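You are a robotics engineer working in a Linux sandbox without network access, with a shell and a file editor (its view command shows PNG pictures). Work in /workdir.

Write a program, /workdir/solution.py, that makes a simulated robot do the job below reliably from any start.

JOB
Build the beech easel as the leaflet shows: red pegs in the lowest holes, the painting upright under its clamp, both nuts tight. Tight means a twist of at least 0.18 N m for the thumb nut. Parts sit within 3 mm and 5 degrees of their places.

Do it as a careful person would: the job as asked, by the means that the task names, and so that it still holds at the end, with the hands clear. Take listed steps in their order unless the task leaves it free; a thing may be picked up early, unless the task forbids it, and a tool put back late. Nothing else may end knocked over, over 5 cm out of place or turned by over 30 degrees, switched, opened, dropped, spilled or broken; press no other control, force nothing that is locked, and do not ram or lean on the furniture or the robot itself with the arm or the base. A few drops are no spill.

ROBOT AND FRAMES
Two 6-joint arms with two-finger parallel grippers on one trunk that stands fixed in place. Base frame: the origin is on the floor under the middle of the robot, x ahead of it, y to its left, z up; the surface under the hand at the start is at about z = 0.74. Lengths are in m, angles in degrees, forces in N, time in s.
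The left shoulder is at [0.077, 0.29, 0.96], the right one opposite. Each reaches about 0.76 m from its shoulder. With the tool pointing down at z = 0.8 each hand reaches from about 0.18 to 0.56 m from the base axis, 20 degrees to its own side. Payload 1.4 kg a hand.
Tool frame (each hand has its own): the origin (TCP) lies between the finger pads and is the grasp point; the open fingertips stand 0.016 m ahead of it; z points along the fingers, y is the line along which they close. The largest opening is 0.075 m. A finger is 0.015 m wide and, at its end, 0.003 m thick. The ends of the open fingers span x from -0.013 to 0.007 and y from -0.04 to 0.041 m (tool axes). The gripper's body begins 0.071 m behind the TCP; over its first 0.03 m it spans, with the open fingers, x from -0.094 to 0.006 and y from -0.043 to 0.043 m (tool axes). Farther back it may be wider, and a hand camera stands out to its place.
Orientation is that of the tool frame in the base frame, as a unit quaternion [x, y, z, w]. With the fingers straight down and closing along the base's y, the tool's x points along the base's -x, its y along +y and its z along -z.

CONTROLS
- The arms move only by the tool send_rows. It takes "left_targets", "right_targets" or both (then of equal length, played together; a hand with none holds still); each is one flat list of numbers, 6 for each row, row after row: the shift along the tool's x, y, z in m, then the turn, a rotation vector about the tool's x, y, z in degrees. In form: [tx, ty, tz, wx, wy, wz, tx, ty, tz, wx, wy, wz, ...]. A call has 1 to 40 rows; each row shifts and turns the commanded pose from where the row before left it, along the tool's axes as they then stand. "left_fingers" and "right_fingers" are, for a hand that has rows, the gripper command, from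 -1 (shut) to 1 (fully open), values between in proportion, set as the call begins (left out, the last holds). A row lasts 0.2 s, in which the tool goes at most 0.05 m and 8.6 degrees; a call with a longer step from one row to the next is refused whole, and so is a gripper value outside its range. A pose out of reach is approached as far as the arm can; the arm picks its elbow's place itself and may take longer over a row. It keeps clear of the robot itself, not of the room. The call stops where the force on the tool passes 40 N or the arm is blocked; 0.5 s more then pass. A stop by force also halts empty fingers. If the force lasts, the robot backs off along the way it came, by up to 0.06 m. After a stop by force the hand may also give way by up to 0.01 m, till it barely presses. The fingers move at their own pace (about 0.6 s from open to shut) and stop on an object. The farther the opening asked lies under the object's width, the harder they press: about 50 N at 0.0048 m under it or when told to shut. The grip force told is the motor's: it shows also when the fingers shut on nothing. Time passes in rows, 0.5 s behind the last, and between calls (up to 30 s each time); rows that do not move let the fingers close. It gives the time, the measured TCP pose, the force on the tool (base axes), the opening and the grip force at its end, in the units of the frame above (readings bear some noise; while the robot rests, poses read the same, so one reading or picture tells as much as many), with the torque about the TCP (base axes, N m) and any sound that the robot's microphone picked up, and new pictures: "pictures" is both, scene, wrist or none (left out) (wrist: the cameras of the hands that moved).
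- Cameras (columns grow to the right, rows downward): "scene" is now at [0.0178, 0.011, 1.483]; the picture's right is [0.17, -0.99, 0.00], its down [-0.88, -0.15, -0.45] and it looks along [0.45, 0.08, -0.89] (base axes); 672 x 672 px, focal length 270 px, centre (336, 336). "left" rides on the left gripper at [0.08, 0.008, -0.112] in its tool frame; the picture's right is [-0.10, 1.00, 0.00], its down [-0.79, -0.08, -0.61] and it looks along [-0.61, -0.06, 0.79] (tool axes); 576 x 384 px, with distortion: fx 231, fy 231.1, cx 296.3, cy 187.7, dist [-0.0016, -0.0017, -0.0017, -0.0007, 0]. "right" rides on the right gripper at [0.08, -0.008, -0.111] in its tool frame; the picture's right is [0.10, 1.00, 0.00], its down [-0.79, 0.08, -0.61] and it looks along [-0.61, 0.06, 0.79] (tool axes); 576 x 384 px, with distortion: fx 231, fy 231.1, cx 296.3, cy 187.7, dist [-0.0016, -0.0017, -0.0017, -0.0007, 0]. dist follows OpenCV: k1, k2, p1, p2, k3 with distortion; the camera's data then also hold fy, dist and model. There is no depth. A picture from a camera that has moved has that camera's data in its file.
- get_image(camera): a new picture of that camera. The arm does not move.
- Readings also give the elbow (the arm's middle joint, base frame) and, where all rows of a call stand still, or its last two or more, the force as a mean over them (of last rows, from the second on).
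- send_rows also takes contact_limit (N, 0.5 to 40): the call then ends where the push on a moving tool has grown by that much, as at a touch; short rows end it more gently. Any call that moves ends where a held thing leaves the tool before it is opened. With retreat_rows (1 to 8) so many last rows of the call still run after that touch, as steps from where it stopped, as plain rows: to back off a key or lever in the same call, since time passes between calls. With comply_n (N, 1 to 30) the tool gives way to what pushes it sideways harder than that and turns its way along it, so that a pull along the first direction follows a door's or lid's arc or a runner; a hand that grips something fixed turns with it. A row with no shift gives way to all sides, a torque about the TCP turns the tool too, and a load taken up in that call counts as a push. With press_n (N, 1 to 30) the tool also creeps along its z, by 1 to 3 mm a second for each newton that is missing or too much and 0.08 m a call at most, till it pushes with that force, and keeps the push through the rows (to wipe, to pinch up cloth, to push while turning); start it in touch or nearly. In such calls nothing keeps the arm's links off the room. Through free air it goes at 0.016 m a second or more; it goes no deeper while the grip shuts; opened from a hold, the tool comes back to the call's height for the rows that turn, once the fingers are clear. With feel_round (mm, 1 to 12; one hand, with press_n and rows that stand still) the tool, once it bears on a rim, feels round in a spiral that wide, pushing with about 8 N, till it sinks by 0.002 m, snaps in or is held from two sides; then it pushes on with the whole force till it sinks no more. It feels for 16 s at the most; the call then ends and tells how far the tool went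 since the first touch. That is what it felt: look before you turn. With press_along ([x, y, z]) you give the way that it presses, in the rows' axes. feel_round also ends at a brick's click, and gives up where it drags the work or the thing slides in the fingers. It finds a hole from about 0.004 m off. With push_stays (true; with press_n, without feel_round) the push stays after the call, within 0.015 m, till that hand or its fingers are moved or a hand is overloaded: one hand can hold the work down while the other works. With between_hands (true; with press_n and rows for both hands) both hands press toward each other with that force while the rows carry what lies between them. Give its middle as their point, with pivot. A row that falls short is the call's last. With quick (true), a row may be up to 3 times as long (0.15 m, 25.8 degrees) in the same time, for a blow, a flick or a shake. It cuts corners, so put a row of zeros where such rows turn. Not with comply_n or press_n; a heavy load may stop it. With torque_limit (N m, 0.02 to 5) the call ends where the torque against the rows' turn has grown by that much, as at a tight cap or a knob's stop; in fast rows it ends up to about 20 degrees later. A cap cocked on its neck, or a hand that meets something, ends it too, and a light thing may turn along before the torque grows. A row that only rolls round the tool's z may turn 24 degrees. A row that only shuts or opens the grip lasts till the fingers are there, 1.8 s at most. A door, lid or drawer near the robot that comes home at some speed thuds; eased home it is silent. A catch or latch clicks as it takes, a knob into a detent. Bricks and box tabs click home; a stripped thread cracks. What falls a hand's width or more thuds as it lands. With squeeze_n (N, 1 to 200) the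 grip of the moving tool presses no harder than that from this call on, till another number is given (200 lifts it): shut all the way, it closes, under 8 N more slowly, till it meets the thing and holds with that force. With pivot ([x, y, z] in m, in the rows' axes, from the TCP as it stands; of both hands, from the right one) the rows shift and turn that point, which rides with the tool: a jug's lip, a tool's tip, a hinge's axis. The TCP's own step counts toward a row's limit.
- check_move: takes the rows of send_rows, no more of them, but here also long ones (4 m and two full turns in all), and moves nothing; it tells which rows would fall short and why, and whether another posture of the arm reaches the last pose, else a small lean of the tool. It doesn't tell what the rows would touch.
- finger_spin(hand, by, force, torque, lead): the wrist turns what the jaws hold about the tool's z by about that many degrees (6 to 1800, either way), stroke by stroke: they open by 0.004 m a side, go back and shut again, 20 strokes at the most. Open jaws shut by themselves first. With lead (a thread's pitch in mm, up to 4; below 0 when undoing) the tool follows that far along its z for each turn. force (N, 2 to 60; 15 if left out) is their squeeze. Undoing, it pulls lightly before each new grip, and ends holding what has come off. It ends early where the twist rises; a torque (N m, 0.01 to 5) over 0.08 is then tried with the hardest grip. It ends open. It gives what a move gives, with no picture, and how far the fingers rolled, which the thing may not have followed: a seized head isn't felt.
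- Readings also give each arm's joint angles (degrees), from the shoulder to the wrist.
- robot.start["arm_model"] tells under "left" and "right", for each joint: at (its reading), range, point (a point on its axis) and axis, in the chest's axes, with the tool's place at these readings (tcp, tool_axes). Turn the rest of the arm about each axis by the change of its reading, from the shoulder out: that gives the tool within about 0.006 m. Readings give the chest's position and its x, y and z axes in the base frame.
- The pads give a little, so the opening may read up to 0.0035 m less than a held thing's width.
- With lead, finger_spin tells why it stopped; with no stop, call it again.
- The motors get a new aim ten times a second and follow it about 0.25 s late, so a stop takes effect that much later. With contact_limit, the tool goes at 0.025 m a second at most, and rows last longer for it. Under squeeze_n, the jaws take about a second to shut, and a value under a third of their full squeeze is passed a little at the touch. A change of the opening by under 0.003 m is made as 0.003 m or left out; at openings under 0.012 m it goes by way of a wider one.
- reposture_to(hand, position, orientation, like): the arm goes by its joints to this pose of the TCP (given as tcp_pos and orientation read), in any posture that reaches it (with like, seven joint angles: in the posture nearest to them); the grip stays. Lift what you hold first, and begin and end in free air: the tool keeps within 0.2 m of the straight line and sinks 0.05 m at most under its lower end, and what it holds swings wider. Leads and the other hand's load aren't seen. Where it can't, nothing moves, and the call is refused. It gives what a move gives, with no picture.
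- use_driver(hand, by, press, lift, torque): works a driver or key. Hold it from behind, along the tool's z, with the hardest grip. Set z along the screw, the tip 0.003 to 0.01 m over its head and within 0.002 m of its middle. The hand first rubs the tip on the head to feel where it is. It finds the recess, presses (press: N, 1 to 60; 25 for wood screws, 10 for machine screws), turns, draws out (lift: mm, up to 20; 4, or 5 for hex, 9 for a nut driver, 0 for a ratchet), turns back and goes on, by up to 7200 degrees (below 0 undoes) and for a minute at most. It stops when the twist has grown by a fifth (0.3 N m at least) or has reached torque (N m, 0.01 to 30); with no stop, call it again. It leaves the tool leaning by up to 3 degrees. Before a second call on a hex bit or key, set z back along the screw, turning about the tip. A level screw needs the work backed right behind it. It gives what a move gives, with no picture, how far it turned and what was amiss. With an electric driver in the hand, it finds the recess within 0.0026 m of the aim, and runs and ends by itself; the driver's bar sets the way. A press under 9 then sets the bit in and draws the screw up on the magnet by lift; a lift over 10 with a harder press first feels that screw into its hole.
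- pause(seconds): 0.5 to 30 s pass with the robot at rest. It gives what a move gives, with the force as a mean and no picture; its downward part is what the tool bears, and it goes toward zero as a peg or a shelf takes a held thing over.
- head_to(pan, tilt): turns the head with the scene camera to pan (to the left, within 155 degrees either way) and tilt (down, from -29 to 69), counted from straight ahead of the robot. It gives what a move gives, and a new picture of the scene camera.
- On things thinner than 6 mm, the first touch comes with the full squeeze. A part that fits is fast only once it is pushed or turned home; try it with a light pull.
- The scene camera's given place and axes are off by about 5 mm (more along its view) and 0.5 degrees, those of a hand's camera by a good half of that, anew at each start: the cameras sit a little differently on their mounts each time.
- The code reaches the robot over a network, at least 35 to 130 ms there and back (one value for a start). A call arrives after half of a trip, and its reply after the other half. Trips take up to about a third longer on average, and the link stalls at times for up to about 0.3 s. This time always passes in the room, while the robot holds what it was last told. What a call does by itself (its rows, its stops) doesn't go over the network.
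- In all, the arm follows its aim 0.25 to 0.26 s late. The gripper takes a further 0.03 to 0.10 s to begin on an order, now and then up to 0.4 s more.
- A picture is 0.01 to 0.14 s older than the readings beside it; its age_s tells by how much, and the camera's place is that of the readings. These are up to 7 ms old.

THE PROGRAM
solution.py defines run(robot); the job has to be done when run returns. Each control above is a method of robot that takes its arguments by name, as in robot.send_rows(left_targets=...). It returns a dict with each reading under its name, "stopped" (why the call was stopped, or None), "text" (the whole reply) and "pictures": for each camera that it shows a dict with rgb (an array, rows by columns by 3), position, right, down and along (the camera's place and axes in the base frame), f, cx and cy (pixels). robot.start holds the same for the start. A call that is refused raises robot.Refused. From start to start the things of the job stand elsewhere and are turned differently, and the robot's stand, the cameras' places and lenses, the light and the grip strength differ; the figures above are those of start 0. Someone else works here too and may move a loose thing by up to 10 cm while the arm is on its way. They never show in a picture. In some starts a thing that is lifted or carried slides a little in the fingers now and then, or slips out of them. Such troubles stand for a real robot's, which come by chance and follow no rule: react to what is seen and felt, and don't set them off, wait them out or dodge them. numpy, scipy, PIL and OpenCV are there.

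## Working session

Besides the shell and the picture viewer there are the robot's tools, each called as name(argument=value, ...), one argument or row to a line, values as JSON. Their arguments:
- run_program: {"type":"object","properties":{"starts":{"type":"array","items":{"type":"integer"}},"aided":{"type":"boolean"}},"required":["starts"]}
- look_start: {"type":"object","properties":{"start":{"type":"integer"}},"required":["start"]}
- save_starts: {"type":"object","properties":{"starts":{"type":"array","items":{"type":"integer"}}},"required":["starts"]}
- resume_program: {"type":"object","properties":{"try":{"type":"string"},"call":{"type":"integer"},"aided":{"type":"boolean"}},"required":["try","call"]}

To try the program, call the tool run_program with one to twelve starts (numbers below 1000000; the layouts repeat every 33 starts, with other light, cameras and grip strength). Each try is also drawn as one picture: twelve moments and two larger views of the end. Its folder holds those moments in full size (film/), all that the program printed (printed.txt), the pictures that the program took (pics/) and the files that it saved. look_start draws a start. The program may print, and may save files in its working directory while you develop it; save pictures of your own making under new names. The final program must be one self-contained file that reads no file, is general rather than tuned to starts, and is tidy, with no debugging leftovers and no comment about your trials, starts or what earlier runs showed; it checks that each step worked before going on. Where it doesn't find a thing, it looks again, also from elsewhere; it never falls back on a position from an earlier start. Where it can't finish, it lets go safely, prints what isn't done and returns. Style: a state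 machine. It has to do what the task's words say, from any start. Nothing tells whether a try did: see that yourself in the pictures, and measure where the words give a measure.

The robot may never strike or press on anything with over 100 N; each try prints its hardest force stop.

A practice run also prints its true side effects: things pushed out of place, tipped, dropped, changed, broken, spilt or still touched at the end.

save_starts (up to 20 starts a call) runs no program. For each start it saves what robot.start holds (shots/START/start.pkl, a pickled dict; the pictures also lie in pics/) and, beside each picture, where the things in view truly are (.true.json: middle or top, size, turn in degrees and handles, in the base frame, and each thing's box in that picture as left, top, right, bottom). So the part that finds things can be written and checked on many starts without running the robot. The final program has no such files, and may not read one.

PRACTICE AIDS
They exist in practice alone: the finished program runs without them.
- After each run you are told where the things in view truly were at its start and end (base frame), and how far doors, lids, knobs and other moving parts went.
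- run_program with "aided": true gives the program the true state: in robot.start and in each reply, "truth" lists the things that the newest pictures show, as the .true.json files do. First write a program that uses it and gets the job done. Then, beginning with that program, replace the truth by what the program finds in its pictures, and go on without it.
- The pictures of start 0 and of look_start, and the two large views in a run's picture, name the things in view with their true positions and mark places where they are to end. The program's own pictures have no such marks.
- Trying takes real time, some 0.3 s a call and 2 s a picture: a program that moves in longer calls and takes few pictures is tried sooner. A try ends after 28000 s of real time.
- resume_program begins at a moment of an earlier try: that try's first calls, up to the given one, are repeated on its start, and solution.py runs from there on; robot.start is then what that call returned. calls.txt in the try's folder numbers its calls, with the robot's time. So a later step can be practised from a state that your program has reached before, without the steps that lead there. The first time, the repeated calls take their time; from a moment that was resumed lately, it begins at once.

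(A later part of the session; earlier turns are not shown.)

```bash
cd /workdir/dev; cat space.py world.py grasps.py
```

```text
# ---------------------------------------------------------------- room to move
# The robot and what it carries are balls (x, y, z, radius); obstacles are boxes.

FAR = 0.05
ROBOT_BOXES = [(-80, 165, -410, 410, 820, 890), (-50, 50, -50, 50, 890, 1600)]


def steps(a, b, stride):
    return np.linspace(a, b, max(2, math.ceil(abs(b - a) / stride) + 1))


def finger_balls():
    balls = []
    for z in np.r_[16, 11, 6, 0:-67:-7.3]:
        back, outside = [np.interp(-z, -FINGER_Z, side) for side in (FINGER_BACK, FINGER_OUTSIDE)]
        radius = float(np.clip(-z / 15, 0, 2))
        balls += [(x, y, z, radius) for x in steps(back, FINGER_FRONT, 9) for y in (0, outside)]
        balls += [(x, outside / 2, z, radius) for x in (back, FINGER_FRONT) if outside > 10]
    return np.array(balls) * MM


def palm_balls(hand):
    balls = [(x, y, -74, 13) for x in steps(-83, -5, 12) for y in steps(-32, 32, 12)]
    balls += [(-80, 0, -94, 20), (86, 8 * SIDE[hand], -119, 20)] + [(-44, 0, z, 33) for z in (-100, -122, -144, -166)]
    return np.array(balls + [(x, 8 * SIDE[hand], -125, 8) for x in steps(-15, 70, 9)]) * MM


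FINGER_BALLS = finger_balls()
PALM_BALLS = {hand: palm_balls(hand) for hand in HANDS}
LINK_BALLS = {0: np.array([(0, 0, z, 0.042) for z in steps(0.1, 0.22, 0.04)] + [(0, 0, 0.264, 0.06)]),
              1: np.array([(-0.06, 0, z, 0.04) for z in steps(0.02, 0.245, 0.035)]),
              2: np.array([(-0.06, 0, 0.074, 0.042), (-0.05, 0, 0.03, 0.036)])}


def hand_balls(hand, opening):
    finger = FINGER_BALLS + [0, opening / 2, 0, 0]
    return np.vstack([finger, finger * [1, -1, 1, 1], PALM_BALLS[hand]])


def part_balls(kind, stride=0.009):
    """Points along the edges of a part's bulk."""
    points = []
    for box in kind.bulk:
        for k in range(3):
            points += list(itertools.product(*[steps(*box[i], stride) if i == k else box[i] for i in range(3)]))
    return np.pad(np.array(points), ((0, 0), (0, 1)))


def carried(T, balls):
    centres = apply(T, balls[:, :3])
    return np.concatenate([centres, np.broadcast_to(balls[:, 3:], centres.shape[:-1] + (1,))], -1)


def arm_balls(frames):
    return np.concatenate([carried(frames[k], balls) for k, balls in LINK_BALLS.items()], -2)


class Obstacles:
    """Boxes, each with its owner."""

    def __init__(self):
        self.boxes = []

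    def add(self, T, bulk, owner=None, round=False):
        for box in bulk:
            centre, half = T @ at(box.mean(1)), (box[:, 1] - box[:, 0]) / 2
            reach = np.abs(centre[:3, :3]) @ half + FAR
            self.boxes.append((inv(centre), half, round, centre[:3, 3] - reach, centre[:3, 3] + reach, owner))
        return self

    def add_part(self, kind, T, owner=None):
        return self.add(T, kind.bulk, owner, kind.round)

    def distances(self, balls):
        """For a stack of sets of balls, the distance of each set from each box, up to FAR."""
        result = np.full((len(balls), len(self.boxes)), FAR)
        columns = np.ascontiguousarray(np.moveaxis(balls, -1, 0), np.float32)
        low, high = (columns[:3] - columns[3]).min(2).T, (columns[:3] + columns[3]).max(2).T
        for k, (into, half, round, box_low, box_high, _) in enumerate(self.boxes):
            near = np.nonzero(((low < box_high) & (high > box_low)).all(1))[0]
            if len(near):
                some = columns[:, near].reshape(4, -1)
                p = np.abs(np.float32(into[:3, :3]) @ some[:3] + np.float32(into[:3, 3:]))
                if round:
                    p[0], p[1] = np.hypot(p[0], p[1]), 0
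                p -= np.float32(half[:, None])
                inside = np.minimum(np.maximum(np.maximum(p[0], p[1]), p[2]), 0)
                outside = np.sqrt(np.square(np.maximum(p, 0)).sum(0))
                result[near, k] = np.minimum((inside + outside - some[3]).reshape(len(near), -1).min(1), FAR)
        return result

    def clearance(self, balls):
        return self.distances(balls).min(1, initial=FAR)

    def touched(self, balls, margin):
        near = self.distances(balls).min(0) < margin
        return list(dict.fromkeys(box[-1] for box, hit in zip(self.boxes, near) if hit))


ROBOT = Obstacles().add(SAME, np.array(ROBOT_BOXES).reshape(-1, 3, 2) * MM + np.array([-0.008, 0.008]))


def over_table(balls, table_z=TABLE_Z):
    return (balls[..., 2] - balls[..., 3]).min(-1) - table_z


class Space:
    """How much room one arm has, with a given grip and load, among obstacles and beside the other arm."""

    def __init__(self, hand, opening, obstacles, load=None, other=None):
        self.hand, self.obstacles, self.other = hand, obstacles, other
        self.balls = hand_balls(hand, opening)
        if load is not None:
            self.balls = np.vstack([self.balls, load])

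    def bodies(self, q):
        frames = link_frames(self.hand, q)
        return carried(frames[-1], self.balls), arm_balls(frames)

    def clearance(self, q, table_weight=1.0):
        if len(q) > 200:
            return np.concatenate([self.clearance(q[i:i + 200], table_weight) for i in range(0, len(q), 200)])
        hand, arm = self.bodies(q)
        room = [over_table(hand) * table_weight] + [o.clearance(balls) for o in (self.obstacles, ROBOT) for balls in (hand, arm)]
        coarse = np.concatenate([hand[:, ::4], hand[:, 2 * len(FINGER_BALLS):][:, :len(PALM_BALLS[self.hand])], arm], 1)
        room.append(self.apart(coarse[:, :-arm.shape[1]], np.array([[*SHOULDER[self.hand], 0.09]])))
        if self.other is not None:
            room.append(self.apart(coarse, self.other) - 0.015)
        return np.min(room, 0)

    @staticmethod
    def apart(balls, others):
        square = (np.square(balls[..., :3]).sum(-1)[..., None] + np.square(others[:, :3]).sum(-1)
                  - 2 * balls[..., :3] @ others[:, :3].T)
        return (np.sqrt(np.maximum(square, 0)) - balls[..., 3:] - others[:, 3]).min((1, 2))

    def path(self, start, goal, offset):
        """Joint waypoints from start to goal that keep well clear, or None."""
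        ends = np.array([start, goal])
        room_at_ends = np.minimum(self.clearance(ends), 0.03) - 0.002
        weight = np.array([1.3, 1.3, 1.0, 0.7, 0.6, 0.4])
        low, high = np.maximum(ends.min(0) - 45, LIMITS[:, 0] + offset + [0, 0, 8, 3, 14, 3]), \
            np.minimum(ends.max(0) + 45, LIMITS[:, 1] + offset - [0, 0, 3, 3, 14, 3])
        random = np.random.default_rng(0)

        def free_share(a, b, wanted):
            share = np.linspace(0, 1, int(norm((b - a) * weight) / 2.0) + 2)[1:]
            q = a + (b - a) * share[:, None]
            needed = (room_at_ends + 0.0012 * np.maximum(norm((q[:, None] - ends) * weight) - 3, 0)).min(1)
            blocked = np.nonzero(self.clearance(q) < np.minimum(needed, wanted))[0]
            return 1.0 if not len(blocked) else 0.0 if blocked[0] < 2 else share[blocked[0] - 2]

        def extend(tree, target, wanted):
            nearest = min(tree, key=lambda way: norm((way[-1] - target) * weight))
            share = free_share(nearest[-1], target, wanted)
            if share > 0:
                tree.append(nearest + [nearest[-1] + (target - nearest[-1]) * share])
            return share

        def shorten(way, wanted):
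            for _ in range(30 if len(way) > 2 else 0):
                i, j = sorted(random.integers(0, len(way) - 1, 2))
                a, b = [way[k] + (way[k + 1] - way[k]) * random.uniform() for k in (i, j)]
                if i < j and free_share(a, b, wanted) == 1:
                    way = way[:i + 1] + [a, b] + way[j + 1:]
            kept = [0]
            while kept[-1] < len(way) - 1:
                kept.append(next((j for j in range(len(way) - 1, kept[-1] + 1, -1)
                                  if free_share(way[kept[-1]], way[j], wanted) == 1), kept[-1] + 1))
            return [way[k] for k in kept]

        for wanted, tries in ((0.028, 150), (0.014, 400)):
            trees = [[start]], [[goal]]
            if free_share(start, goal, wanted) == 1:
                return [start, goal]
            for n in range(tries):
                one, two = trees[n % 2], trees[1 - n % 2]
                target = random.uniform(low, high)
                if n % 4 < 2:
                    target = np.clip(one[random.integers(len(one))][-1] + random.normal(0, 12, 6), low, high)
                if extend(one, target, wanted) > 0 and extend(two, one[-1][-1], wanted) == 1:
                    return shorten(trees[0][-1] + trees[1][-1][-2::-1], wanted)
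        return None


# ---------------------------------------------------------------- the world as believed

def read_pose(reply, hand):
    return at(reply[hand + '_tcp_pos'], Rotation.from_quat(reply[hand + '_orientation']).as_matrix())


def read_angles(reply, hand):
    """The six joint readings, with their rounding evened out by the read pose."""
    q = np.array(reply[hand + '_joint angles'])[[0, 1, 3, 4, 5, 6]]
    T, J = fk(hand, q), joint_twists(hand, q)
    J = np.vstack([T[:3, :3].T @ (J[:3] + np.cross(J[3:].T, T[:3, 3]).T), T[:3, :3].T @ J[3:]])
    weight = np.repeat([3.5, 0.9], 3)
    wanted = np.r_[twist(T, read_pose(reply, hand)) * weight, np.zeros(6)]
    return q + np.degrees(np.linalg.lstsq(np.vstack([J * weight[:, None], np.eye(6)]), wanted, rcond=None)[0])


class Part(Frame):
    """One part: loose on the table, in a hand or built in, once it has been found."""

    def __init__(self, belief, kind):
        super().__init__(belief)
        self.kind, self.found, self.seat = kind, False, None

    def lay(self, T, doubt):
        self.found, self.seat = True, None
        self.fix(None, T, doubt, apply(T, self.kind.shape.middle))

    def middle(self):
        return apply(self.pose(), self.kind.shape.middle)

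    def play(self):
        """How far the part may be shifted unnoticed: in the fingers, on the table or in its seat."""
        if isinstance(self.parent, Tool):
            return spread((3, 0.2, 3), (0.3, 5, 0.3))
        return spread(1.5, 2) if self.parent else on_table(5, 0 if self.kind.round else 3)

    def loose(self):
        return self.found and self.seat is None and self.parent is None


class World:
    def __init__(self, start):
        self.belief = Belief()
        self.tools = {hand: Tool(self.belief, hand, read_angles(start, hand)) for hand in HANDS}
        self.opening = {hand: start[hand + '_opening'] for hand in HANDS}
        self.cameras = {'scene': Frame(self.belief)}
        for hand in HANDS:
            mount = inv(read_pose(start, hand)) @ Picture(start['pictures'][hand]).read_pose
            self.cameras[hand] = Frame(self.belief).fix(self.tools[hand], mount, spread(2.2, 0.3))
        self.parts = [Part(self.belief, kind) for kind in KINDS.values() for _ in kind.seats]
        self.sill = self.parts[0]
        self.furniture, self.table = Obstacles(), np.zeros((2, 2))

    def table_room(self, points):
        """How far points lie within the table's edges."""
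        return np.minimum(points[..., :2] - self.table[0], self.table[1] - points[..., :2]).min(-1)

    def read(self, reply):
        for hand in HANDS:
            self.tools[hand].moved(read_angles(reply, hand))
            self.opening[hand] = reply[hand + '_opening']

    def aim_head(self, picture):
        self.cameras['scene'].fix(None, picture.read_pose, spread(5, 0.5))

    def jolt(self, drift):
        """Notes that the easel has been dragged by about so much, and that its joints may have given."""
        self.sill.nominal, self.sill.pivot = at(drift) @ self.sill.nominal, self.sill.pivot + drift
        self.sill.stir(on_table(2, 1.2))
        for part in self.parts[1:]:
            if part.seat is not None:
                self.belief.fade(part.slots, 0.7, 0.7 * part.kind.play)

    def held(self, hand):
        return next((part for part in self.parts if part.found and part.parent is self.tools[hand]), None)

    def scenery(self):
        things = [(TABLE, shift(z=TABLE_Z), None)]
        things += [(part.kind.shape, part.pose(), part) for part in self.parts if part.found]
        for hand, tool in self.tools.items():
            T, pad = tool.pose(), shift(y=self.opening[hand] / 2)
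            things += [(FINGER, T @ pad, tool), (FINGER, T @ MIRROR @ pad, tool), (PALM, T, None)]
        return things

    def fit(self, picture, camera, chosen, loosened=()):
        """Fits the chosen frames, allowing that the loosened parts have been shifted."""
        covariance = self.belief.covariance
        for part in loosened:
            part.stir(part.play())
        fit = Fit(picture, self.cameras[camera], self.scenery, chosen)
        self.belief.covariance = covariance
        return fit

    def look(self, picture, camera):
        """Learns from a picture; gives, for each part in view, the share of its edges that were found."""
        chosen = [part for part in self.parts if part.found]
        fit, loosened = self.fit(picture, camera, chosen), []
        for part in chosen:
            suspect = part.parent and part.seat is None or part is self.sill or fit.support[part] < 0.6
            if suspect and fit.seen[part] > 8 and fit.support[part] < 0.93:
                other = self.fit(picture, camera, chosen, loosened + [part])
                gain = sum((other.support[p] - fit.support[p]) * fit.seen[p] for p in chosen)
                if gain > 2 + 0.04 * fit.seen[part] and other.support[part] > 0.4:
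                    fit, loosened = other, loosened + [part]
        support = {part: fit.support[part] for part in chosen if fit.seen[part] > 8}
        if min(support.values(), default=1) < 0.28:
            fit = self.fit(picture, camera, [part for part in chosen if support.get(part, 1) >= 0.28], loosened)
        fit.accept()
        return support

# ---------------------------------------------------------------- grasps

@dataclass
class Grasps:
    """Tool poses in a part's frame, with the width gripped, the fingers' overlap and a cost."""
    poses: np.ndarray
    width: np.ndarray
    overlap: np.ndarray
    cost: np.ndarray

    def __getitem__(self, which):
        return Grasps(self.poses[which], self.width[which], self.overlap[which], self.cost[which])


@functools.cache
def grasps_of(name, up):
    """The ways to take a part from above when its axis `up` (a tuple) points up."""
    kind, up = KINDS[name], np.array(up, float)
    upward = int(np.abs(up).argmax())
    pitch = np.r_[-55:56:5.0]
    rows = []
    for box, across, flip in itertools.product(np.array(kind.grips, float).reshape(-1, 3, 2) * MM, range(3), (1, -1)):
        width, along = np.ptp(box[across]), 3 - upward - across
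        if across == upward or width > 0.06 or (kind.round and (across == 1 or flip < 0)):
            continue
        bottom, top = np.sort(box[upward] * up[upward])
        tip = max(bottom + 0.003, top - 0.023)
        y = np.eye(3)[across] * flip
        level = at(np.zeros(3), np.c_[np.cross(y, -up), y, -up])
        inset = max(np.ptp(box[along]) / 2 - 0.008, 0)
        for offset in np.linspace(-inset, inset, 2 * int(inset / 0.009 + 0.5) + 1):
            point = box.mean(1) + np.eye(3)[along] * offset
            point[upward] = 0
            height = tip + 0.007 * np.cos(np.radians(pitch)) + 0.006 * np.abs(np.sin(np.radians(pitch)))
            poses = at(point + up * height[:, None]) @ level @ ry(pitch) @ shift(z=-0.009)
            cost = (np.square((point[along] - kind.spot[along]) / 0.045) + np.square(pitch / 35)
                    + 1.5 * (level[:3, 0] @ kind.view < -0.5) + 1.5 * (top - tip < 0.0091 < kind.shape.hi[2] - 0.006))
            overlap = ((kind.bulk * up[:, None]).max() - tip) / np.cos(np.radians(pitch))
            rows.append((poses, np.full(len(pitch), width), overlap, cost))
    if not rows:
        return None
    grasps = Grasps(*[np.concatenate(column) for column in zip(*rows)])
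    lying = resting(kind, tuple(up))
    room, _ = hand_room('left', lying @ grasps.poses, grasps.width, Obstacles().add_part(kind, lying))
    return grasps[np.isfinite(room_cost(room))]


def resting(kind, up):
    """The pose of a part that lies on the table with its middle over the origin and the given axis up."""
    up = np.array(up, float)
    x = np.roll(np.abs(up), 1)
    T = at(np.zeros(3), np.array([x, np.cross(up, x), up]))
    box = apply(T, [kind.shape.lo, kind.shape.hi])
    return shift(*-box.mean(0)[:2], TABLE_Z - box[:, 2].min()) @ T


def upward_axis(T):
    k = int(np.abs(T[2, :3]).argmax())
    return tuple(np.eye(3)[k] * np.sign(T[2, k]) + 0.0)


def hand_room(hand, poses, width, obstacles, table_z=TABLE_Z, slack=(0.014, 0.009)):
    """The room that the opened hand has at some poses, and by how much it is best opened there."""
    room = np.zeros((len(slack), len(poses)))
    for w, (k, extra) in itertools.product(np.unique(width), enumerate(slack)):
        balls = hand_balls(hand, min(w + extra, FULL_OPENING))
        for some in np.array_split(np.nonzero(width == w)[0], len(poses) // 200 + 1):
            if len(some):
                placed = carried(poses[some], balls)
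                room[k, some] = np.minimum(obstacles.clearance(placed), over_table(placed, table_z) * 2)
    return room.max(0), np.array(slack)[room.argmax(0)]


def room_cost(room):
    return np.where(room > 0.0028, np.square(np.maximum(0.007 - room, 0) / 0.003), np.inf)


def reach_cost(hand, poses, offset):
    """Poses (..., n, 4, 4) that an arm is to pass through: what it costs that they are near its limits."""
    q = ik(hand, poses)
    margin = joint_margin(q - offset).min(-1)
    smooth = np.nan_to_num(np.abs(np.diff(q, axis=-2)).max((-1, -2), initial=0), nan=99) < 50
    stretch = np.square(np.maximum(62 - q[..., 2].min(-1), 0) / 18)
    return np.where((margin > 3) & smooth, np.square(np.maximum(12 - margin, 0) / 7) + stretch, np.inf)


def seats_before(kind, seat):
    """The parts that may be on the easel when this one goes on, with their seats."""
    kinds = list(KINDS.values())
    return [(other, T) for other in kinds[:kinds.index(kind) + 1] for k, T in enumerate(other.seats)
            if other is not kind or k != seat]


@dataclass
class Fittings:
    """Ways to put a part in its seat: grasp, spin, the tool's poses on the way (easel's frame), cost, opening."""
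    grasp: np.ndarray
    spin: np.ndarray
    poses: np.ndarray
    cost: np.ndarray
    slack: np.ndarray


@functools.cache
def fittings_of(name, up, seat, hand):
    kind, grasps = KINDS[name], grasps_of(name, up)
    spin, grasp = [a.ravel() for a in np.indices((len(kind.spins), len(grasps.cost)))]
    seated = kind.seats[seat] @ kind.spins[spin] @ grasps.poses[grasp]
    obstacles, with_part = Obstacles(), Obstacles().add_part(kind, kind.seats[seat])
    for other, T in seats_before(kind, seat):
        obstacles.add_part(other, T)
    with_part.boxes += obstacles.boxes
    room, slack = hand_room(hand, seated, grasps.width[grasp], with_part, 0.0)
    keep = np.isfinite(room_cost(room)) & ((seated[:, 2, 2] < -0.93) | (name != 'nut'))
    spin, grasp, seated, room, slack = spin[keep], grasp[keep], seated[keep], room[keep], slack[keep]
    way = [at(-kind.way_in * back) @ seated for back in steps(0, kind.entry + HOVER, 0.015)]
    out = seated @ shift(z=-grasps.overlap[grasp] - 0.006)
    for poses in way[1:] + [out]:
        room = np.minimum(room, hand_room(hand, poses, grasps.width[grasp], obstacles, 0.0, (0.012,))[0] + 0.001)
    cost = room_cost(room) + grasps.cost[grasp]
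    keep = np.isfinite(cost)
    poses = np.stack([way[-1], way[len(way) // 2], seated, out], 1)
    return Fittings(grasp[keep], spin[keep], poses[keep], cost[keep], slack[keep])
```

```bash
cd /workdir/dev; cat routes.py planner.py arms.py
```

```text
# ---------------------------------------------------------------- ways into the seats
# A tight joint is entered tilted: one corner is dipped in beside its place, slid to the wall, sunk and righted.
# Offsets from the seat are in mm and tilts are rotation vectors, both in the easel's axes.

X, Y, NIL = np.array([1.0, 0, 0]), np.array([0, 1.0, 0]), np.zeros(3)


@dataclass
class Step:
    """Where a corner is to go. Along `wall` it meets a wall on the way, which may yield with the whole easel."""
    offset: np.ndarray
    tilt: np.ndarray = (0, 0, 0)
    wall: np.ndarray = (0, 0, 0)
    tries: int = 2
    squeeze: float = None


@dataclass
class Stage:
    """Steps of a corner, the first touching nothing, that are to take the part's mouths below a height."""
    corner: np.ndarray
    steps: list
    below: float


def hook(way, rim, width, toward, tilt, depth, offset=NIL, lean=NIL):
    """The steps that hook an edge of some width into its hole."""
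    dip, tilt = 0.5 * (width - 3) * math.tan(math.radians(tilt)), lean + np.cross(toward * tilt, way)
    return [Step(offset - 3.5 * toward - way * (rim + 3), tilt),
            Step(offset - 3.5 * toward - way * (rim - dip), tilt, tries=3),
            Step(offset + 4 * toward - way * (rim - dip), tilt, toward, 3),
            Step(offset + 3.5 * toward - way * (rim - depth), lean + 0.8 * (tilt - lean), toward)]


def foot_route(side, seat):
    pitch, yaw = -10 * X, UP * (1 if seat == 0 else -1)
    across = hook(-UP, 28, 24, side * X, 12, 8, 5 * Y, pitch) + [Step((0, 5, 17), pitch, tries=1)]
    along = [Step((0, 4, 16.4), pitch, tries=3), Step((0, -4, 16.4), pitch + yaw, -Y, 3),
             Step((0, -3.5, 9.5), 0.8 * pitch + 1.5 * yaw, -Y), Step((0, 0, 6), 1.5 * yaw, tries=1)]
    return [Stage(np.array([12 * side, 38.7, 0]), across, 23.5), Stage(np.array([0, 38.7, 0]), along, 10.5)]


def rail_route(side):
    def step(x, z, roll, **options):
        return Step((side * x, -6, z), -side * roll * Y, **options)

    corner = np.array([-43.4 * side, 0, 0])
    near = [step(-4, 33, 12), step(-4, 27.1, 12, tries=3), step(3, 27.1, 12, tries=3), step(5, 18, 8)]
    far = [step(0, 17, 8), step(-5, 17, 7), step(-5, 16, 1, tries=1, squeeze=10), step(7, 15, 0, tries=3),
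           step(6, 13, -4, tries=1), step(0, 14, -4, tries=1)]
    back = hook(-UP, 12.2, 16, Y, 15, 6.5) + [Step((0, 1, 3), tries=1)]
    return [Stage(corner, near, 38), Stage(corner, far, 20), Stage(np.array([0, 8, 12.3]), back, 8)]


def upright_route(x, y):
    tilt = np.cross(12 * x * X + 9 * y * Y, -UP)
    steps = [Step((-2.7 * x, -3 * y, 24), tilt), Step((-2.7 * x, -3 * y, 19.7), tilt, tries=3),
             Step((3 * x, -1.5 * y, 19.7), tilt, x * X), Step((1.2 * x, 4.5 * y, 19.5), tilt, y * Y),
             Step((3 * x, 2.5 * y, 16), 0.6 * tilt, x * X + y * Y), Step((1.5 * x, 1.5 * y, 11), 0.15 * tilt, tries=1)]
    return [Stage(np.array([6 * x, 9 * y, -21]), steps, 16.5)]


def peg_route(toward):
    steps = hook(Y, 22, 7.4, toward, 18, 4) + [Step(1.5 * toward - 14 * Y, np.cross(3 * toward, Y), tries=1)]
    return [Stage(22 * Y + 3.7 * toward, steps, 18)]


def straight_route(kind, aside):
    way, rim = kind.way_in, kind.entry / MM
    depth = min(rim + 1, 14)
    return [Stage(kind.mouths[0] * (len(kind.mouths) == 1) / MM,
                  [Step(aside - way * (rim + 3), tries=4), Step(aside - way * (rim - depth), tries=1)], rim - depth / 2)]


@functools.cache
def routes_of(name, seat):
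    """The routes into a seat, each a list of stages."""
    signs = list(itertools.product((1, -1), repeat=2))
    if name == 'foot':
        return [foot_route(side, seat) for side in (1, -1)]
    if name == 'dipper rail':
        return [rail_route(side) for side in (1, -1)]
    if name == 'upright':
        return [upright_route(*sign) for sign in signs]
    if name == 'peg':
        return [peg_route(toward) for toward in (UP, X, -X, -UP)]
    return [straight_route(KINDS[name], 1.2 * (x * X + y * Y)) for x, y in [(0, 0)] + signs]

# ---------------------------------------------------------------- what to move next, and how

@dataclass
class Move:
    """One part taken by one hand and put in a seat (target in the easel's frame) or on the table."""
    part: Part
    hand: str
    grasp: Grasps
    slack: tuple
    target: np.ndarray
    seat: int = None
    tried: list = field(default_factory=list)


def parked(hand):
    side = SIDE[hand]
    return ik(hand, at(SHOULDER[hand] * [1, 1, 0]) @ rz(70 * side) @ shift(0.24, 0, 1.0) @ DOWN)


def whole_arm(hand, q):
    frames = link_frames(hand, q)
    return np.vstack([carried(frames[-1], hand_balls(hand, FULL_OPENING)[::5]), arm_balls(frames)])


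def best_few(cost, count, within=3.0):
    """Some of the cheap options, the cheapest first."""
    order = np.argsort(cost)[:(cost < cost.min(initial=1e6) + within).sum()]
    return order[np.unique((np.linspace(0, 1, count) ** 2 * (len(order) - 1)).astype(int))] if len(order) else order


class Planner:
    FOOTPRINT = np.array([[[-100, 100], [-14, 14], [0, 60]], [[-85, 85], [-123, 30], [0, 60]],
                          [[-26, 26], [-169, -123], [0, 60]]]) * MM
    ELBOW_ROOM = 0.03
    LIFT = 0.035

    def __init__(self, world):
        self.world, self.site, self.failed = world, None, []

    def easel(self):
        return self.site if self.world.sill.seat is None else self.world.sill.pose()

    def offset(self, hand):
        return self.world.tools[hand].offset()

    def obstacles(self, without=()):
        obstacles = Obstacles()
        obstacles.boxes += self.world.furniture.boxes
        for part in self.world.parts:
            if part.found and part not in without and not isinstance(part.parent, Tool):
                obstacles.add_part(part.kind, part.pose(), part)
        return obstacles

    def room(self, hand, poses, width, obstacles):
        """The cost of the room that arm and hand have along some ways (n, k, 4, 4), and the best opening."""
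        q = ik(hand, poses)
        other = whole_arm(OTHER[hand], parked(OTHER[hand]))
        room, slacks = np.full((2, len(poses)), -1.0), np.array([0.016, 0.009])
        for w, k in itertools.product(np.unique(width), range(2)):
            which = (width == w) & (room[0] < 0.007)
            if which.any():
                space = Space(hand, min(w + slacks[k], FULL_OPENING), obstacles, other=other)
                room[k, which] = space.clearance(q[which].reshape(-1, 6), 2.0).reshape(which.sum(), -1).min(1)
        return room_cost(room.max(0)), slacks[room.argmax(0)]

    def ways(self, T, grasps):
        """The tool's poses on the way to a part on the table, at it, and lifted."""
        grip = T @ grasps.poses
        return np.stack([grip @ shift(z=-grasps.overlap - 0.012), grip, shift(z=self.LIFT) @ grip], -3)

    def picks(self, part, hand, obstacles):
        """For each grasp of a loose part: its cost, the opening, and the part's pose as it is taken."""
        kind, T = part.kind, part.pose()
        grasps = grasps_of(kind.name, upward_axis(T))
        poses = T @ (kind.spins if kind.round else SAME[None])
        ways = self.ways(poses[:, None], grasps)
        cost, slack = reach_cost(hand, ways, self.offset(hand)), np.zeros(ways.shape[:2])
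        which = np.isfinite(cost)
        if which.any():
            room, slack[which] = self.room(hand, ways[which][:, :2], grasps.width[np.nonzero(which)[1]], obstacles)
            cost[which] += room
        for failed_hand, tool in self.failed:
            distance, angle = gap(ways[:, :, 1], tool)
            cost += 2.0 * ((failed_hand == hand) & (distance < 0.015) & (angle < 12))
        spin, every = cost.argmin(0), np.arange(len(grasps.cost))
        return cost[spin, every], slack[spin, every], poses[spin]

    def fits(self, kind, up, seat, hand, obstacles):
        """The fittings that an arm can do where the easel is, with their costs."""
        fittings = fittings_of(kind.name, up, seat, hand)
        ways = self.easel() @ fittings.poses
        cost = fittings.cost + reach_cost(hand, ways, self.offset(hand))
        which = np.argsort(cost)[:min(np.isfinite(cost).sum(), 300)]
        room = np.full(len(cost), np.inf)
        if len(which):
            room[which] = self.room(hand, ways[which], grasps_of(kind.name, up).width[fittings.grasp[which]], obstacles)[0]
        return fittings, cost + room

    def choose_site(self):
        """Where the easel is best built: every seat within reach, few loose parts in the way."""
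        x, y, yaw = [a.ravel() for a in np.meshgrid(np.arange(0.25, 0.53, 0.015), np.arange(-0.42, 0.43, 0.02),
                                                    np.arange(0, 360, 10.0))]
        sites = shift(x, y, TABLE_Z) @ rz(yaw) @ shift(y=-POSTS_Y * MM)
        outline = apply(sites, np.vstack([corners(box.ravel()) for box in self.FOOTPRINT]))
        sites = sites[self.world.table_room(outline).min(1) > 0.02]
        cost = np.min([[norm(apply(sites, seat[:3, 3])[:, :2] - SHOULDER[hand][:2]) for seat in KINDS['nut'].seats]
                       for hand in HANDS], 0).max(0)
        cost = np.square(np.maximum(cost - 0.3, 0) / 0.02)
        for name in ('ledge', 'peg', 'painting', 'upright', 'clamp', 'cup', 'head rail', 'dipper rail', 'foot'):
            kind = KINDS[name]
            keep = np.argsort(cost)[:min(np.isfinite(cost).sum(), 2500)]
            sites, cost = sites[keep], cost[keep]
            for seat in range(len(kind.seats)):
                by_hand = []
                for hand in HANDS:
                    fittings = fittings_of(name, upward_axis(kind.rest), seat, hand)
                    some = best_few(fittings.cost, 30, 4.0)
                    by_hand.append((reach_cost(hand, sites[:, None, None] @ fittings.poses[some], self.offset(hand))
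                                    + fittings.cost[some]).min(1))
                cost = cost + np.min(by_hand, 0)
        area = Obstacles().add(SAME, self.FOOTPRINT)
        for part in self.world.parts[1:]:
            balls = carried(inv(sites) @ part.pose(), part_balls(part.kind, 0.03))
            cost = cost + 0.7 * (area.clearance(balls) < self.ELBOW_ROOM)
        for k in np.argsort(cost)[:min(np.isfinite(cost).sum(), 150)]:
            self.site = sites[k]
            if all(self.within_reach(KINDS[name]) for name in ('peg', 'ledge', 'upright', 'painting', 'cup', 'dipper rail', 'foot')):
                return True
        return False

    def within_reach(self, kind):
        for seat in range(len(kind.seats)):
            obstacles = Obstacles()
            obstacles.boxes += self.world.furniture.boxes
            for other, T in seats_before(kind, seat):
                obstacles.add_part(other, self.site @ T)
            if not any((self.fits(kind, upward_axis(kind.rest), seat, hand, obstacles)[1] < 12).any() for hand in HANDS):
                return False
        return True

    def intruders(self):
        """Loose parts that lie where the easel is to stand."""
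        area = Obstacles().add(self.easel(), self.FOOTPRINT)
        return [part for part in self.world.parts[1:] if part.loose()
                and area.clearance(carried(part.pose()[None], part_balls(part.kind)))[0] < self.ELBOW_ROOM - 0.01]

    def free_places(self, part):
        """Poses on the table where a part could be laid, and how crowded each is."""
        kind, up = part.kind, upward_axis(part.pose())
        x, y, yaw = [a.ravel() for a in np.meshgrid(np.arange(0.22, 0.6, 0.025), np.arange(-0.58, 0.59, 0.025),
                                                    np.arange(0, 360, 20.0) if not kind.round else [0])]
        places = shift(x, y) @ rz(yaw) @ resting(kind, up)
        places = places[self.world.table_room(apply(places, corners(np.c_[kind.shape.lo, kind.shape.hi].ravel()))).min(1) > 0.015]
        balls = carried(places, part_balls(kind, 0.025))
        site = Obstacles().add(self.easel(), self.FOOTPRINT).clearance(balls)
        room = np.minimum(self.obstacles([part]).clearance(balls), site - self.ELBOW_ROOM + 0.012)
        keep = room > 0.016
        return places[keep], np.square(np.maximum(0.038 - room[keep], 0) / 0.016)

    def next_move(self, kind):
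        """The next move toward filling a seat of this kind, or None."""
        for part in self.intruders():
            move = self.aside(part)
            if move:
                return move
        parts = [part for part in self.world.parts if part.kind is kind and part.loose()]
        moves = [self.direct(part) for part in parts]
        if any(moves):
            return min((m for m in moves if m), key=lambda m: m[0])[1]
        return next(filter(None, map(self.aside, parts)), None)

    def open_seats(self, kind):
        taken = [part.seat for part in self.world.parts if part.kind is kind]
        return [seat for seat in range(len(kind.seats)) if seat not in taken]

    def direct(self, part):
        """The cheapest way of a part straight into a seat, as (cost, move), or None."""
        kind, up, best = part.kind, upward_axis(part.pose()), None
        grasps = grasps_of(kind.name, up)
        for hand in HANDS:
            pick, slack, poses = self.picks(part, hand, self.obstacles())
            for seat in self.open_seats(kind) if np.isfinite(pick).any() else ():
                fittings, cost = self.fits(kind, up, seat, hand, self.obstacles([part]))
                total = cost + pick[fittings.grasp]
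                if total.min(initial=np.inf) < (best[0] if best else fittings.cost.min(initial=0) + 9):
                    k = total.argmin()
                    g = fittings.grasp[k]
                    grasp = grasps[g]
                    spin = inv(part.pose()) @ poses[g]
                    grasp.poses = spin @ grasp.poses
                    target = kind.seats[seat] @ kind.spins[fittings.spin[k]] @ inv(spin)
                    best = total[k], Move(part, hand, grasp, (slack[g], fittings.slack[k]), target, seat)
        return best

    def onward(self, part, places):
        """For places on the table: the cost of taking the part from there to a seat, by reach alone."""
        kind, up = part.kind, upward_axis(part.pose())
        grasps, options = grasps_of(kind.name, up), []
        for hand, seat in itertools.product(HANDS, self.open_seats(kind)[:1]):
            fittings, cost = self.fits(kind, up, seat, hand, Obstacles())
            by_grasp = np.full(len(grasps.cost), np.inf)
            np.minimum.at(by_grasp, fittings.grasp, cost)
            some = best_few(by_grasp, 12)
            spins = kind.spins[::3] if kind.round else SAME[None]
            ways = self.ways((places[:, None] @ spins)[:, :, None], grasps[some]).reshape(len(places), -1, 3, 4, 4)
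            cost = reach_cost(hand, ways, self.offset(hand)) + np.tile(by_grasp[some], len(spins))
            options.append((hand, ways, np.tile(grasps.width[some], len(spins)), cost))
        return options

    def aside(self, part):
        """A move to a free place on the table, if possible one from which the part can be built in."""
        kind, T = part.kind, part.pose()
        grasps, (places, crowding) = grasps_of(kind.name, upward_axis(T)), self.free_places(part)
        obstacles, others, lay = self.obstacles(), self.obstacles([part]), []
        for hand in HANDS:
            pick, slack, poses = self.picks(part, hand, obstacles)
            some = best_few(pick + grasps.cost, 14)
            if len(some) and len(places):
                chosen = grasps[some]
                spins = inv(T) @ poses[some]
                chosen.poses = spins @ chosen.poses
                cost = reach_cost(hand, self.ways(places[:, None], chosen), self.offset(hand)) + pick[some] + chosen.cost
                lay.append((hand, chosen, slack[some], cost))
        if not lay:
            return None
        there = np.min([cost.min(1) for *_, cost in lay], 0) + crowding + 2 * norm(places[:, :3, 3] - T[:3, 3])
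        keep = np.nonzero(np.isfinite(there))[0]
        if not len(keep):
            return None
        onward = self.onward(part, places[keep])
        middle = 20 + 30 * norm(places[keep][:, :2, 3] - [0.38, self.easel()[1, 3] / 2])
        further = np.min([cost.min(1, initial=np.inf) for *_, cost in onward] + [middle], 0)
        best = None
        for n, i in enumerate(np.argsort(there[keep] + further)[:400]):
            if best and (n > 40 or best[0] < there[keep[i]] + further[i] + 0.3):
                break
            then = middle[i]
            for hand, ways, width, cost in onward:
                which = np.isfinite(cost[i])
                if which.any():
                    then = min(then, (cost[i, which] + self.room(hand, ways[i, which], width[which], others)[0]).min())
            for hand, chosen, slack, cost in lay:
                which = np.nonzero(np.isfinite(cost[keep[i]]))[0]
                if len(which):
                    room, release = self.room(hand, self.ways(places[keep[i]], chosen[which]), chosen.width[which], others)
                    total = cost[keep[i], which] + room + then + there[keep[i]] - min(c[keep[i]].min() for *_, c in lay)
                    k = total.argmin()
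                    if total[k] < (best[0] if best else np.inf):
                        best = total[k], Move(part, hand, chosen[which[k]], (slack[which[k]], release[k]), places[keep[i]])


# ---------------------------------------------------------------- moving the arms
# Moves are planned in true joint angles. The aim that is sent leads each joint by what its friction holds it back.

class Trouble(Exception):
    """A step did not go as it should."""


def eased(count):
    share = np.arange(1, count + 1) / count
    return share - 0.8 * np.sin(2 * math.pi * share) / (2 * math.pi)


def within(axes, shift_mm, turn_degrees):
    """A tolerance along and about the axes of a pose."""
    return np.kron(np.eye(2), axes[:3, :3].T) / spread(shift_mm, turn_degrees)[:, None]


class Arms:
    ROW = np.array([0.046, 8.0])
    SAG = np.array([0.0, -0.13, -0.17, 0.0, 0.0, 0.0])
    SCATTER = np.array([0.11, 0.28, 0.24, 0.11, 0.08, 0.08])
    LEAST_STEP = np.array([0.18, 0.5, 0.4, 0.13, 0.11, 0.11])
    STIFFNESS = np.array([50.0, 60.0, 80.0, 20.0, 10.0, 10.0])

    def __init__(self, robot, world):
        self.robot, self.world = robot, world
        self.aim = {hand: world.tools[hand].readings for hand in HANDS}
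        self.learned = {hand: np.zeros((2, 6)) for hand in HANDS}

    def call(self, control, **arguments):
        try:
            reply = getattr(self.robot, control)(**arguments)
        except self.robot.Refused as refusal:
            raise Trouble(f'{control} was refused: {refusal}') from refusal
        self.world.read(reply)
        return reply

    def readings(self, hand):
        return self.world.tools[hand].readings

    def send(self, hand, aims, opening=None, pictures='none', **options):
        """Plays aims (in the readings' angles) as rows and gives the last reply."""
        poses = [fk(hand, self.aim[hand])]
        for aim in np.clip(aims, LIMITS[:, 0] + 0.7, LIMITS[:, 1] - 0.7):
            for count in itertools.count(1):
                P = fk(hand, np.linspace(self.aim[hand], aim, count + 1))
                if (np.transpose(gap(P[:-1], P[1:])) <= self.ROW).all():
                    break
            poses += list(P[1:])
            self.aim[hand] = aim
        rows = twist(np.array(poses[:-1]), np.array(poses[1:])) * np.repeat([1, math.degrees(1)], 3)
        if opening is not None:
            options[hand + '_fingers'] = float(np.clip(2 * opening / FULL_OPENING - 1, -1, 1))
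        for first in range(0, len(rows), 40):
            options[hand + '_targets'] = np.round(rows[first:first + 40], 9).ravel().tolist()
            reply = self.call('send_rows', pictures=pictures if first + 40 >= len(rows) else 'none', **options)
            if reply['stopped'] or 'out of reach' in reply['text']:
                self.aim[hand] = self.readings(hand)
                if 'contact_limit' not in options and 'torque_limit' not in options:
                    raise Trouble(f'the {hand} arm stopped: {reply["stopped"] or "out of reach"}')
                break
        return reply

    @staticmethod
    def friction(q):
        return np.array([0.5, 1.15 + 0.96 * math.sin(math.radians(q[1])), 1.05, 1.22, 1.14, 0.82])

    def follow(self, hand, way, rest=2, learn=True, **options):
        """Goes through true joint angles, one set a row, and rests there."""
        way = np.asarray(way) - self.world.tools[hand].offset()
        if not np.isfinite(way).all():
            raise Trouble(f'the {hand} arm cannot reach there')
        start, learned, joints = self.readings(hand), self.learned[hand], np.arange(6)
        learned *= math.exp(-norm(way[-1] - start) / 80)
        place, sense, aims = start, np.zeros(6, int), []
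        for q in way:
            moves = np.abs(q - place) > 0.1
            sense, place = np.where(moves, np.sign(q - place).astype(int), sense), np.where(moves, q, place)
            aims.append(place + self.SAG + sense * (self.friction(q) + learned[sense.clip(0), joints]))
        reply = self.send(hand, aims + [aims[-1]] * rest + [place + self.SAG] * (rest > 0), **options)
        if learn and rest and not reply['stopped']:
            short = sense * (place - self.readings(hand))
            learned[sense.clip(0), joints] += np.where(np.abs(self.readings(hand) - start) > 0.15, 0.6, 0.4) * short
            np.clip(learned, -0.5 * self.friction(place), 0.8 * self.friction(place), out=learned)
        return reply

    def levers(self, hand, point):
        """What one degree of each joint does at a point that rides with the tool, as twists (6x6)."""
        J = joint_twists(hand, self.world.tools[hand].angles())
        J[:3] += np.cross(J[3:].T, point).T
        return J * math.radians(1)

    def nudge(self, hand, pose, tolerance, point):
        """The small move of a few joints that best brings the tool to a pose, or None if there is no gain.

        The tolerance is a matrix that turns an error (a twist about the point, in the base's axes) into a cost.
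        """
        tool = self.world.tools[hand]
        J = tolerance @ self.levers(hand, point)
        wanted = tolerance @ twist(SAME, inv(at(point)) @ pose @ inv(tool.pose()) @ at(point))
        options = [(wanted @ wanted - 1.0, None)]
        for count in range(1, 7):
            for joints in map(list, itertools.combinations(range(6), count)):
                change = np.zeros(6)
                change[joints] = np.linalg.lstsq(J[:, joints], wanted, rcond=None)[0]
                change = np.sign(change) * np.maximum(np.abs(change), self.LEAST_STEP)
                cost = np.square(J @ change - wanted).sum() + np.square(J * self.SCATTER)[:, joints].sum()
                options.append((cost, change))
        return min(options, key=lambda option: option[0])[1]

    def settle(self, hand, pose, tolerance, point=None, tries=4, **options):
        """Nudges the tool toward a pose until it is near enough, or so many times."""
        tool = self.world.tools[hand]
        for _ in range(tries):
            if gap(tool.pose(), pose)[1] > 3.5:
                self.glide(hand, pose, stride=0.003, swing=1.2, learn=False, **options)
                continue
            change = self.nudge(hand, pose, tolerance, pose[:3, 3] if point is None else point)
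            if change is None:
                break
            count = math.ceil(np.abs(change).max() / 0.8)
            self.follow(hand, tool.angles() + np.outer(steps(0, count, 1)[1:] / count, change), rest=3, **options)

    def glide(self, hand, *poses, stride=0.02, swing=6.0, **options):
        """Goes straight through true tool poses."""
        ends = (self.world.tools[hand].pose(),) + poses
        return self.follow(hand, ik(hand, np.vstack([line(A, B, stride, swing) for A, B in zip(ends, ends[1:])])), **options)

    def lean(self, hand, pose, point, force, **options):
        """Goes straight to a pose and on by as much as it takes to push with a force at a point."""
        tool = self.world.tools[hand]
        beyond = self.levers(hand, point)[:3].T @ force / self.STIFFNESS * math.degrees(1) ** 2
        way = ik(hand, line(tool.pose(), pose, min(max(gap(tool.pose(), pose)[0] / 4, 0.001), 0.005), 1.0))
        return self.follow(hand, way + beyond * eased(len(way))[:, None], learn=False, **options)

    def travel(self, hand, space, goal, **options):
        """Goes round the obstacles to true joint angles."""
        tool = self.world.tools[hand]
        path = space.path(tool.angles(), goal, tool.offset()) if np.isfinite(goal).all() else None
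        if path is None:
            raise Trouble(f'no free way for the {hand} arm')
        way = []
        for a, b in zip(path, path[1:]):
            P = fk(hand, np.linspace(a, b, 11))
            length = np.sum(gap(P[:-1], P[1:]), axis=1) / self.ROW
            way += list(a + (b - a) * eased(int(1.8 * length.max()) + 2)[:, None])
        return self.follow(hand, way, **options)

    def grip(self, hand, opening, **options):
        return self.send(hand, [self.aim[hand]] * 2, opening, **options)

    def rebase(self, hand):
        """Makes the aim exactly known again after a stop or a press."""
        aim = self.readings(hand) + self.SAG
        T = fk(hand, aim)
        self.call('reposture_to', hand=hand, position=T[:3, 3].tolist(),
                  orientation=Rotation.from_matrix(T[:3, :3]).as_quat().tolist(), like=np.insert(aim, 2, 0).tolist())
        self.aim[hand] = aim
```

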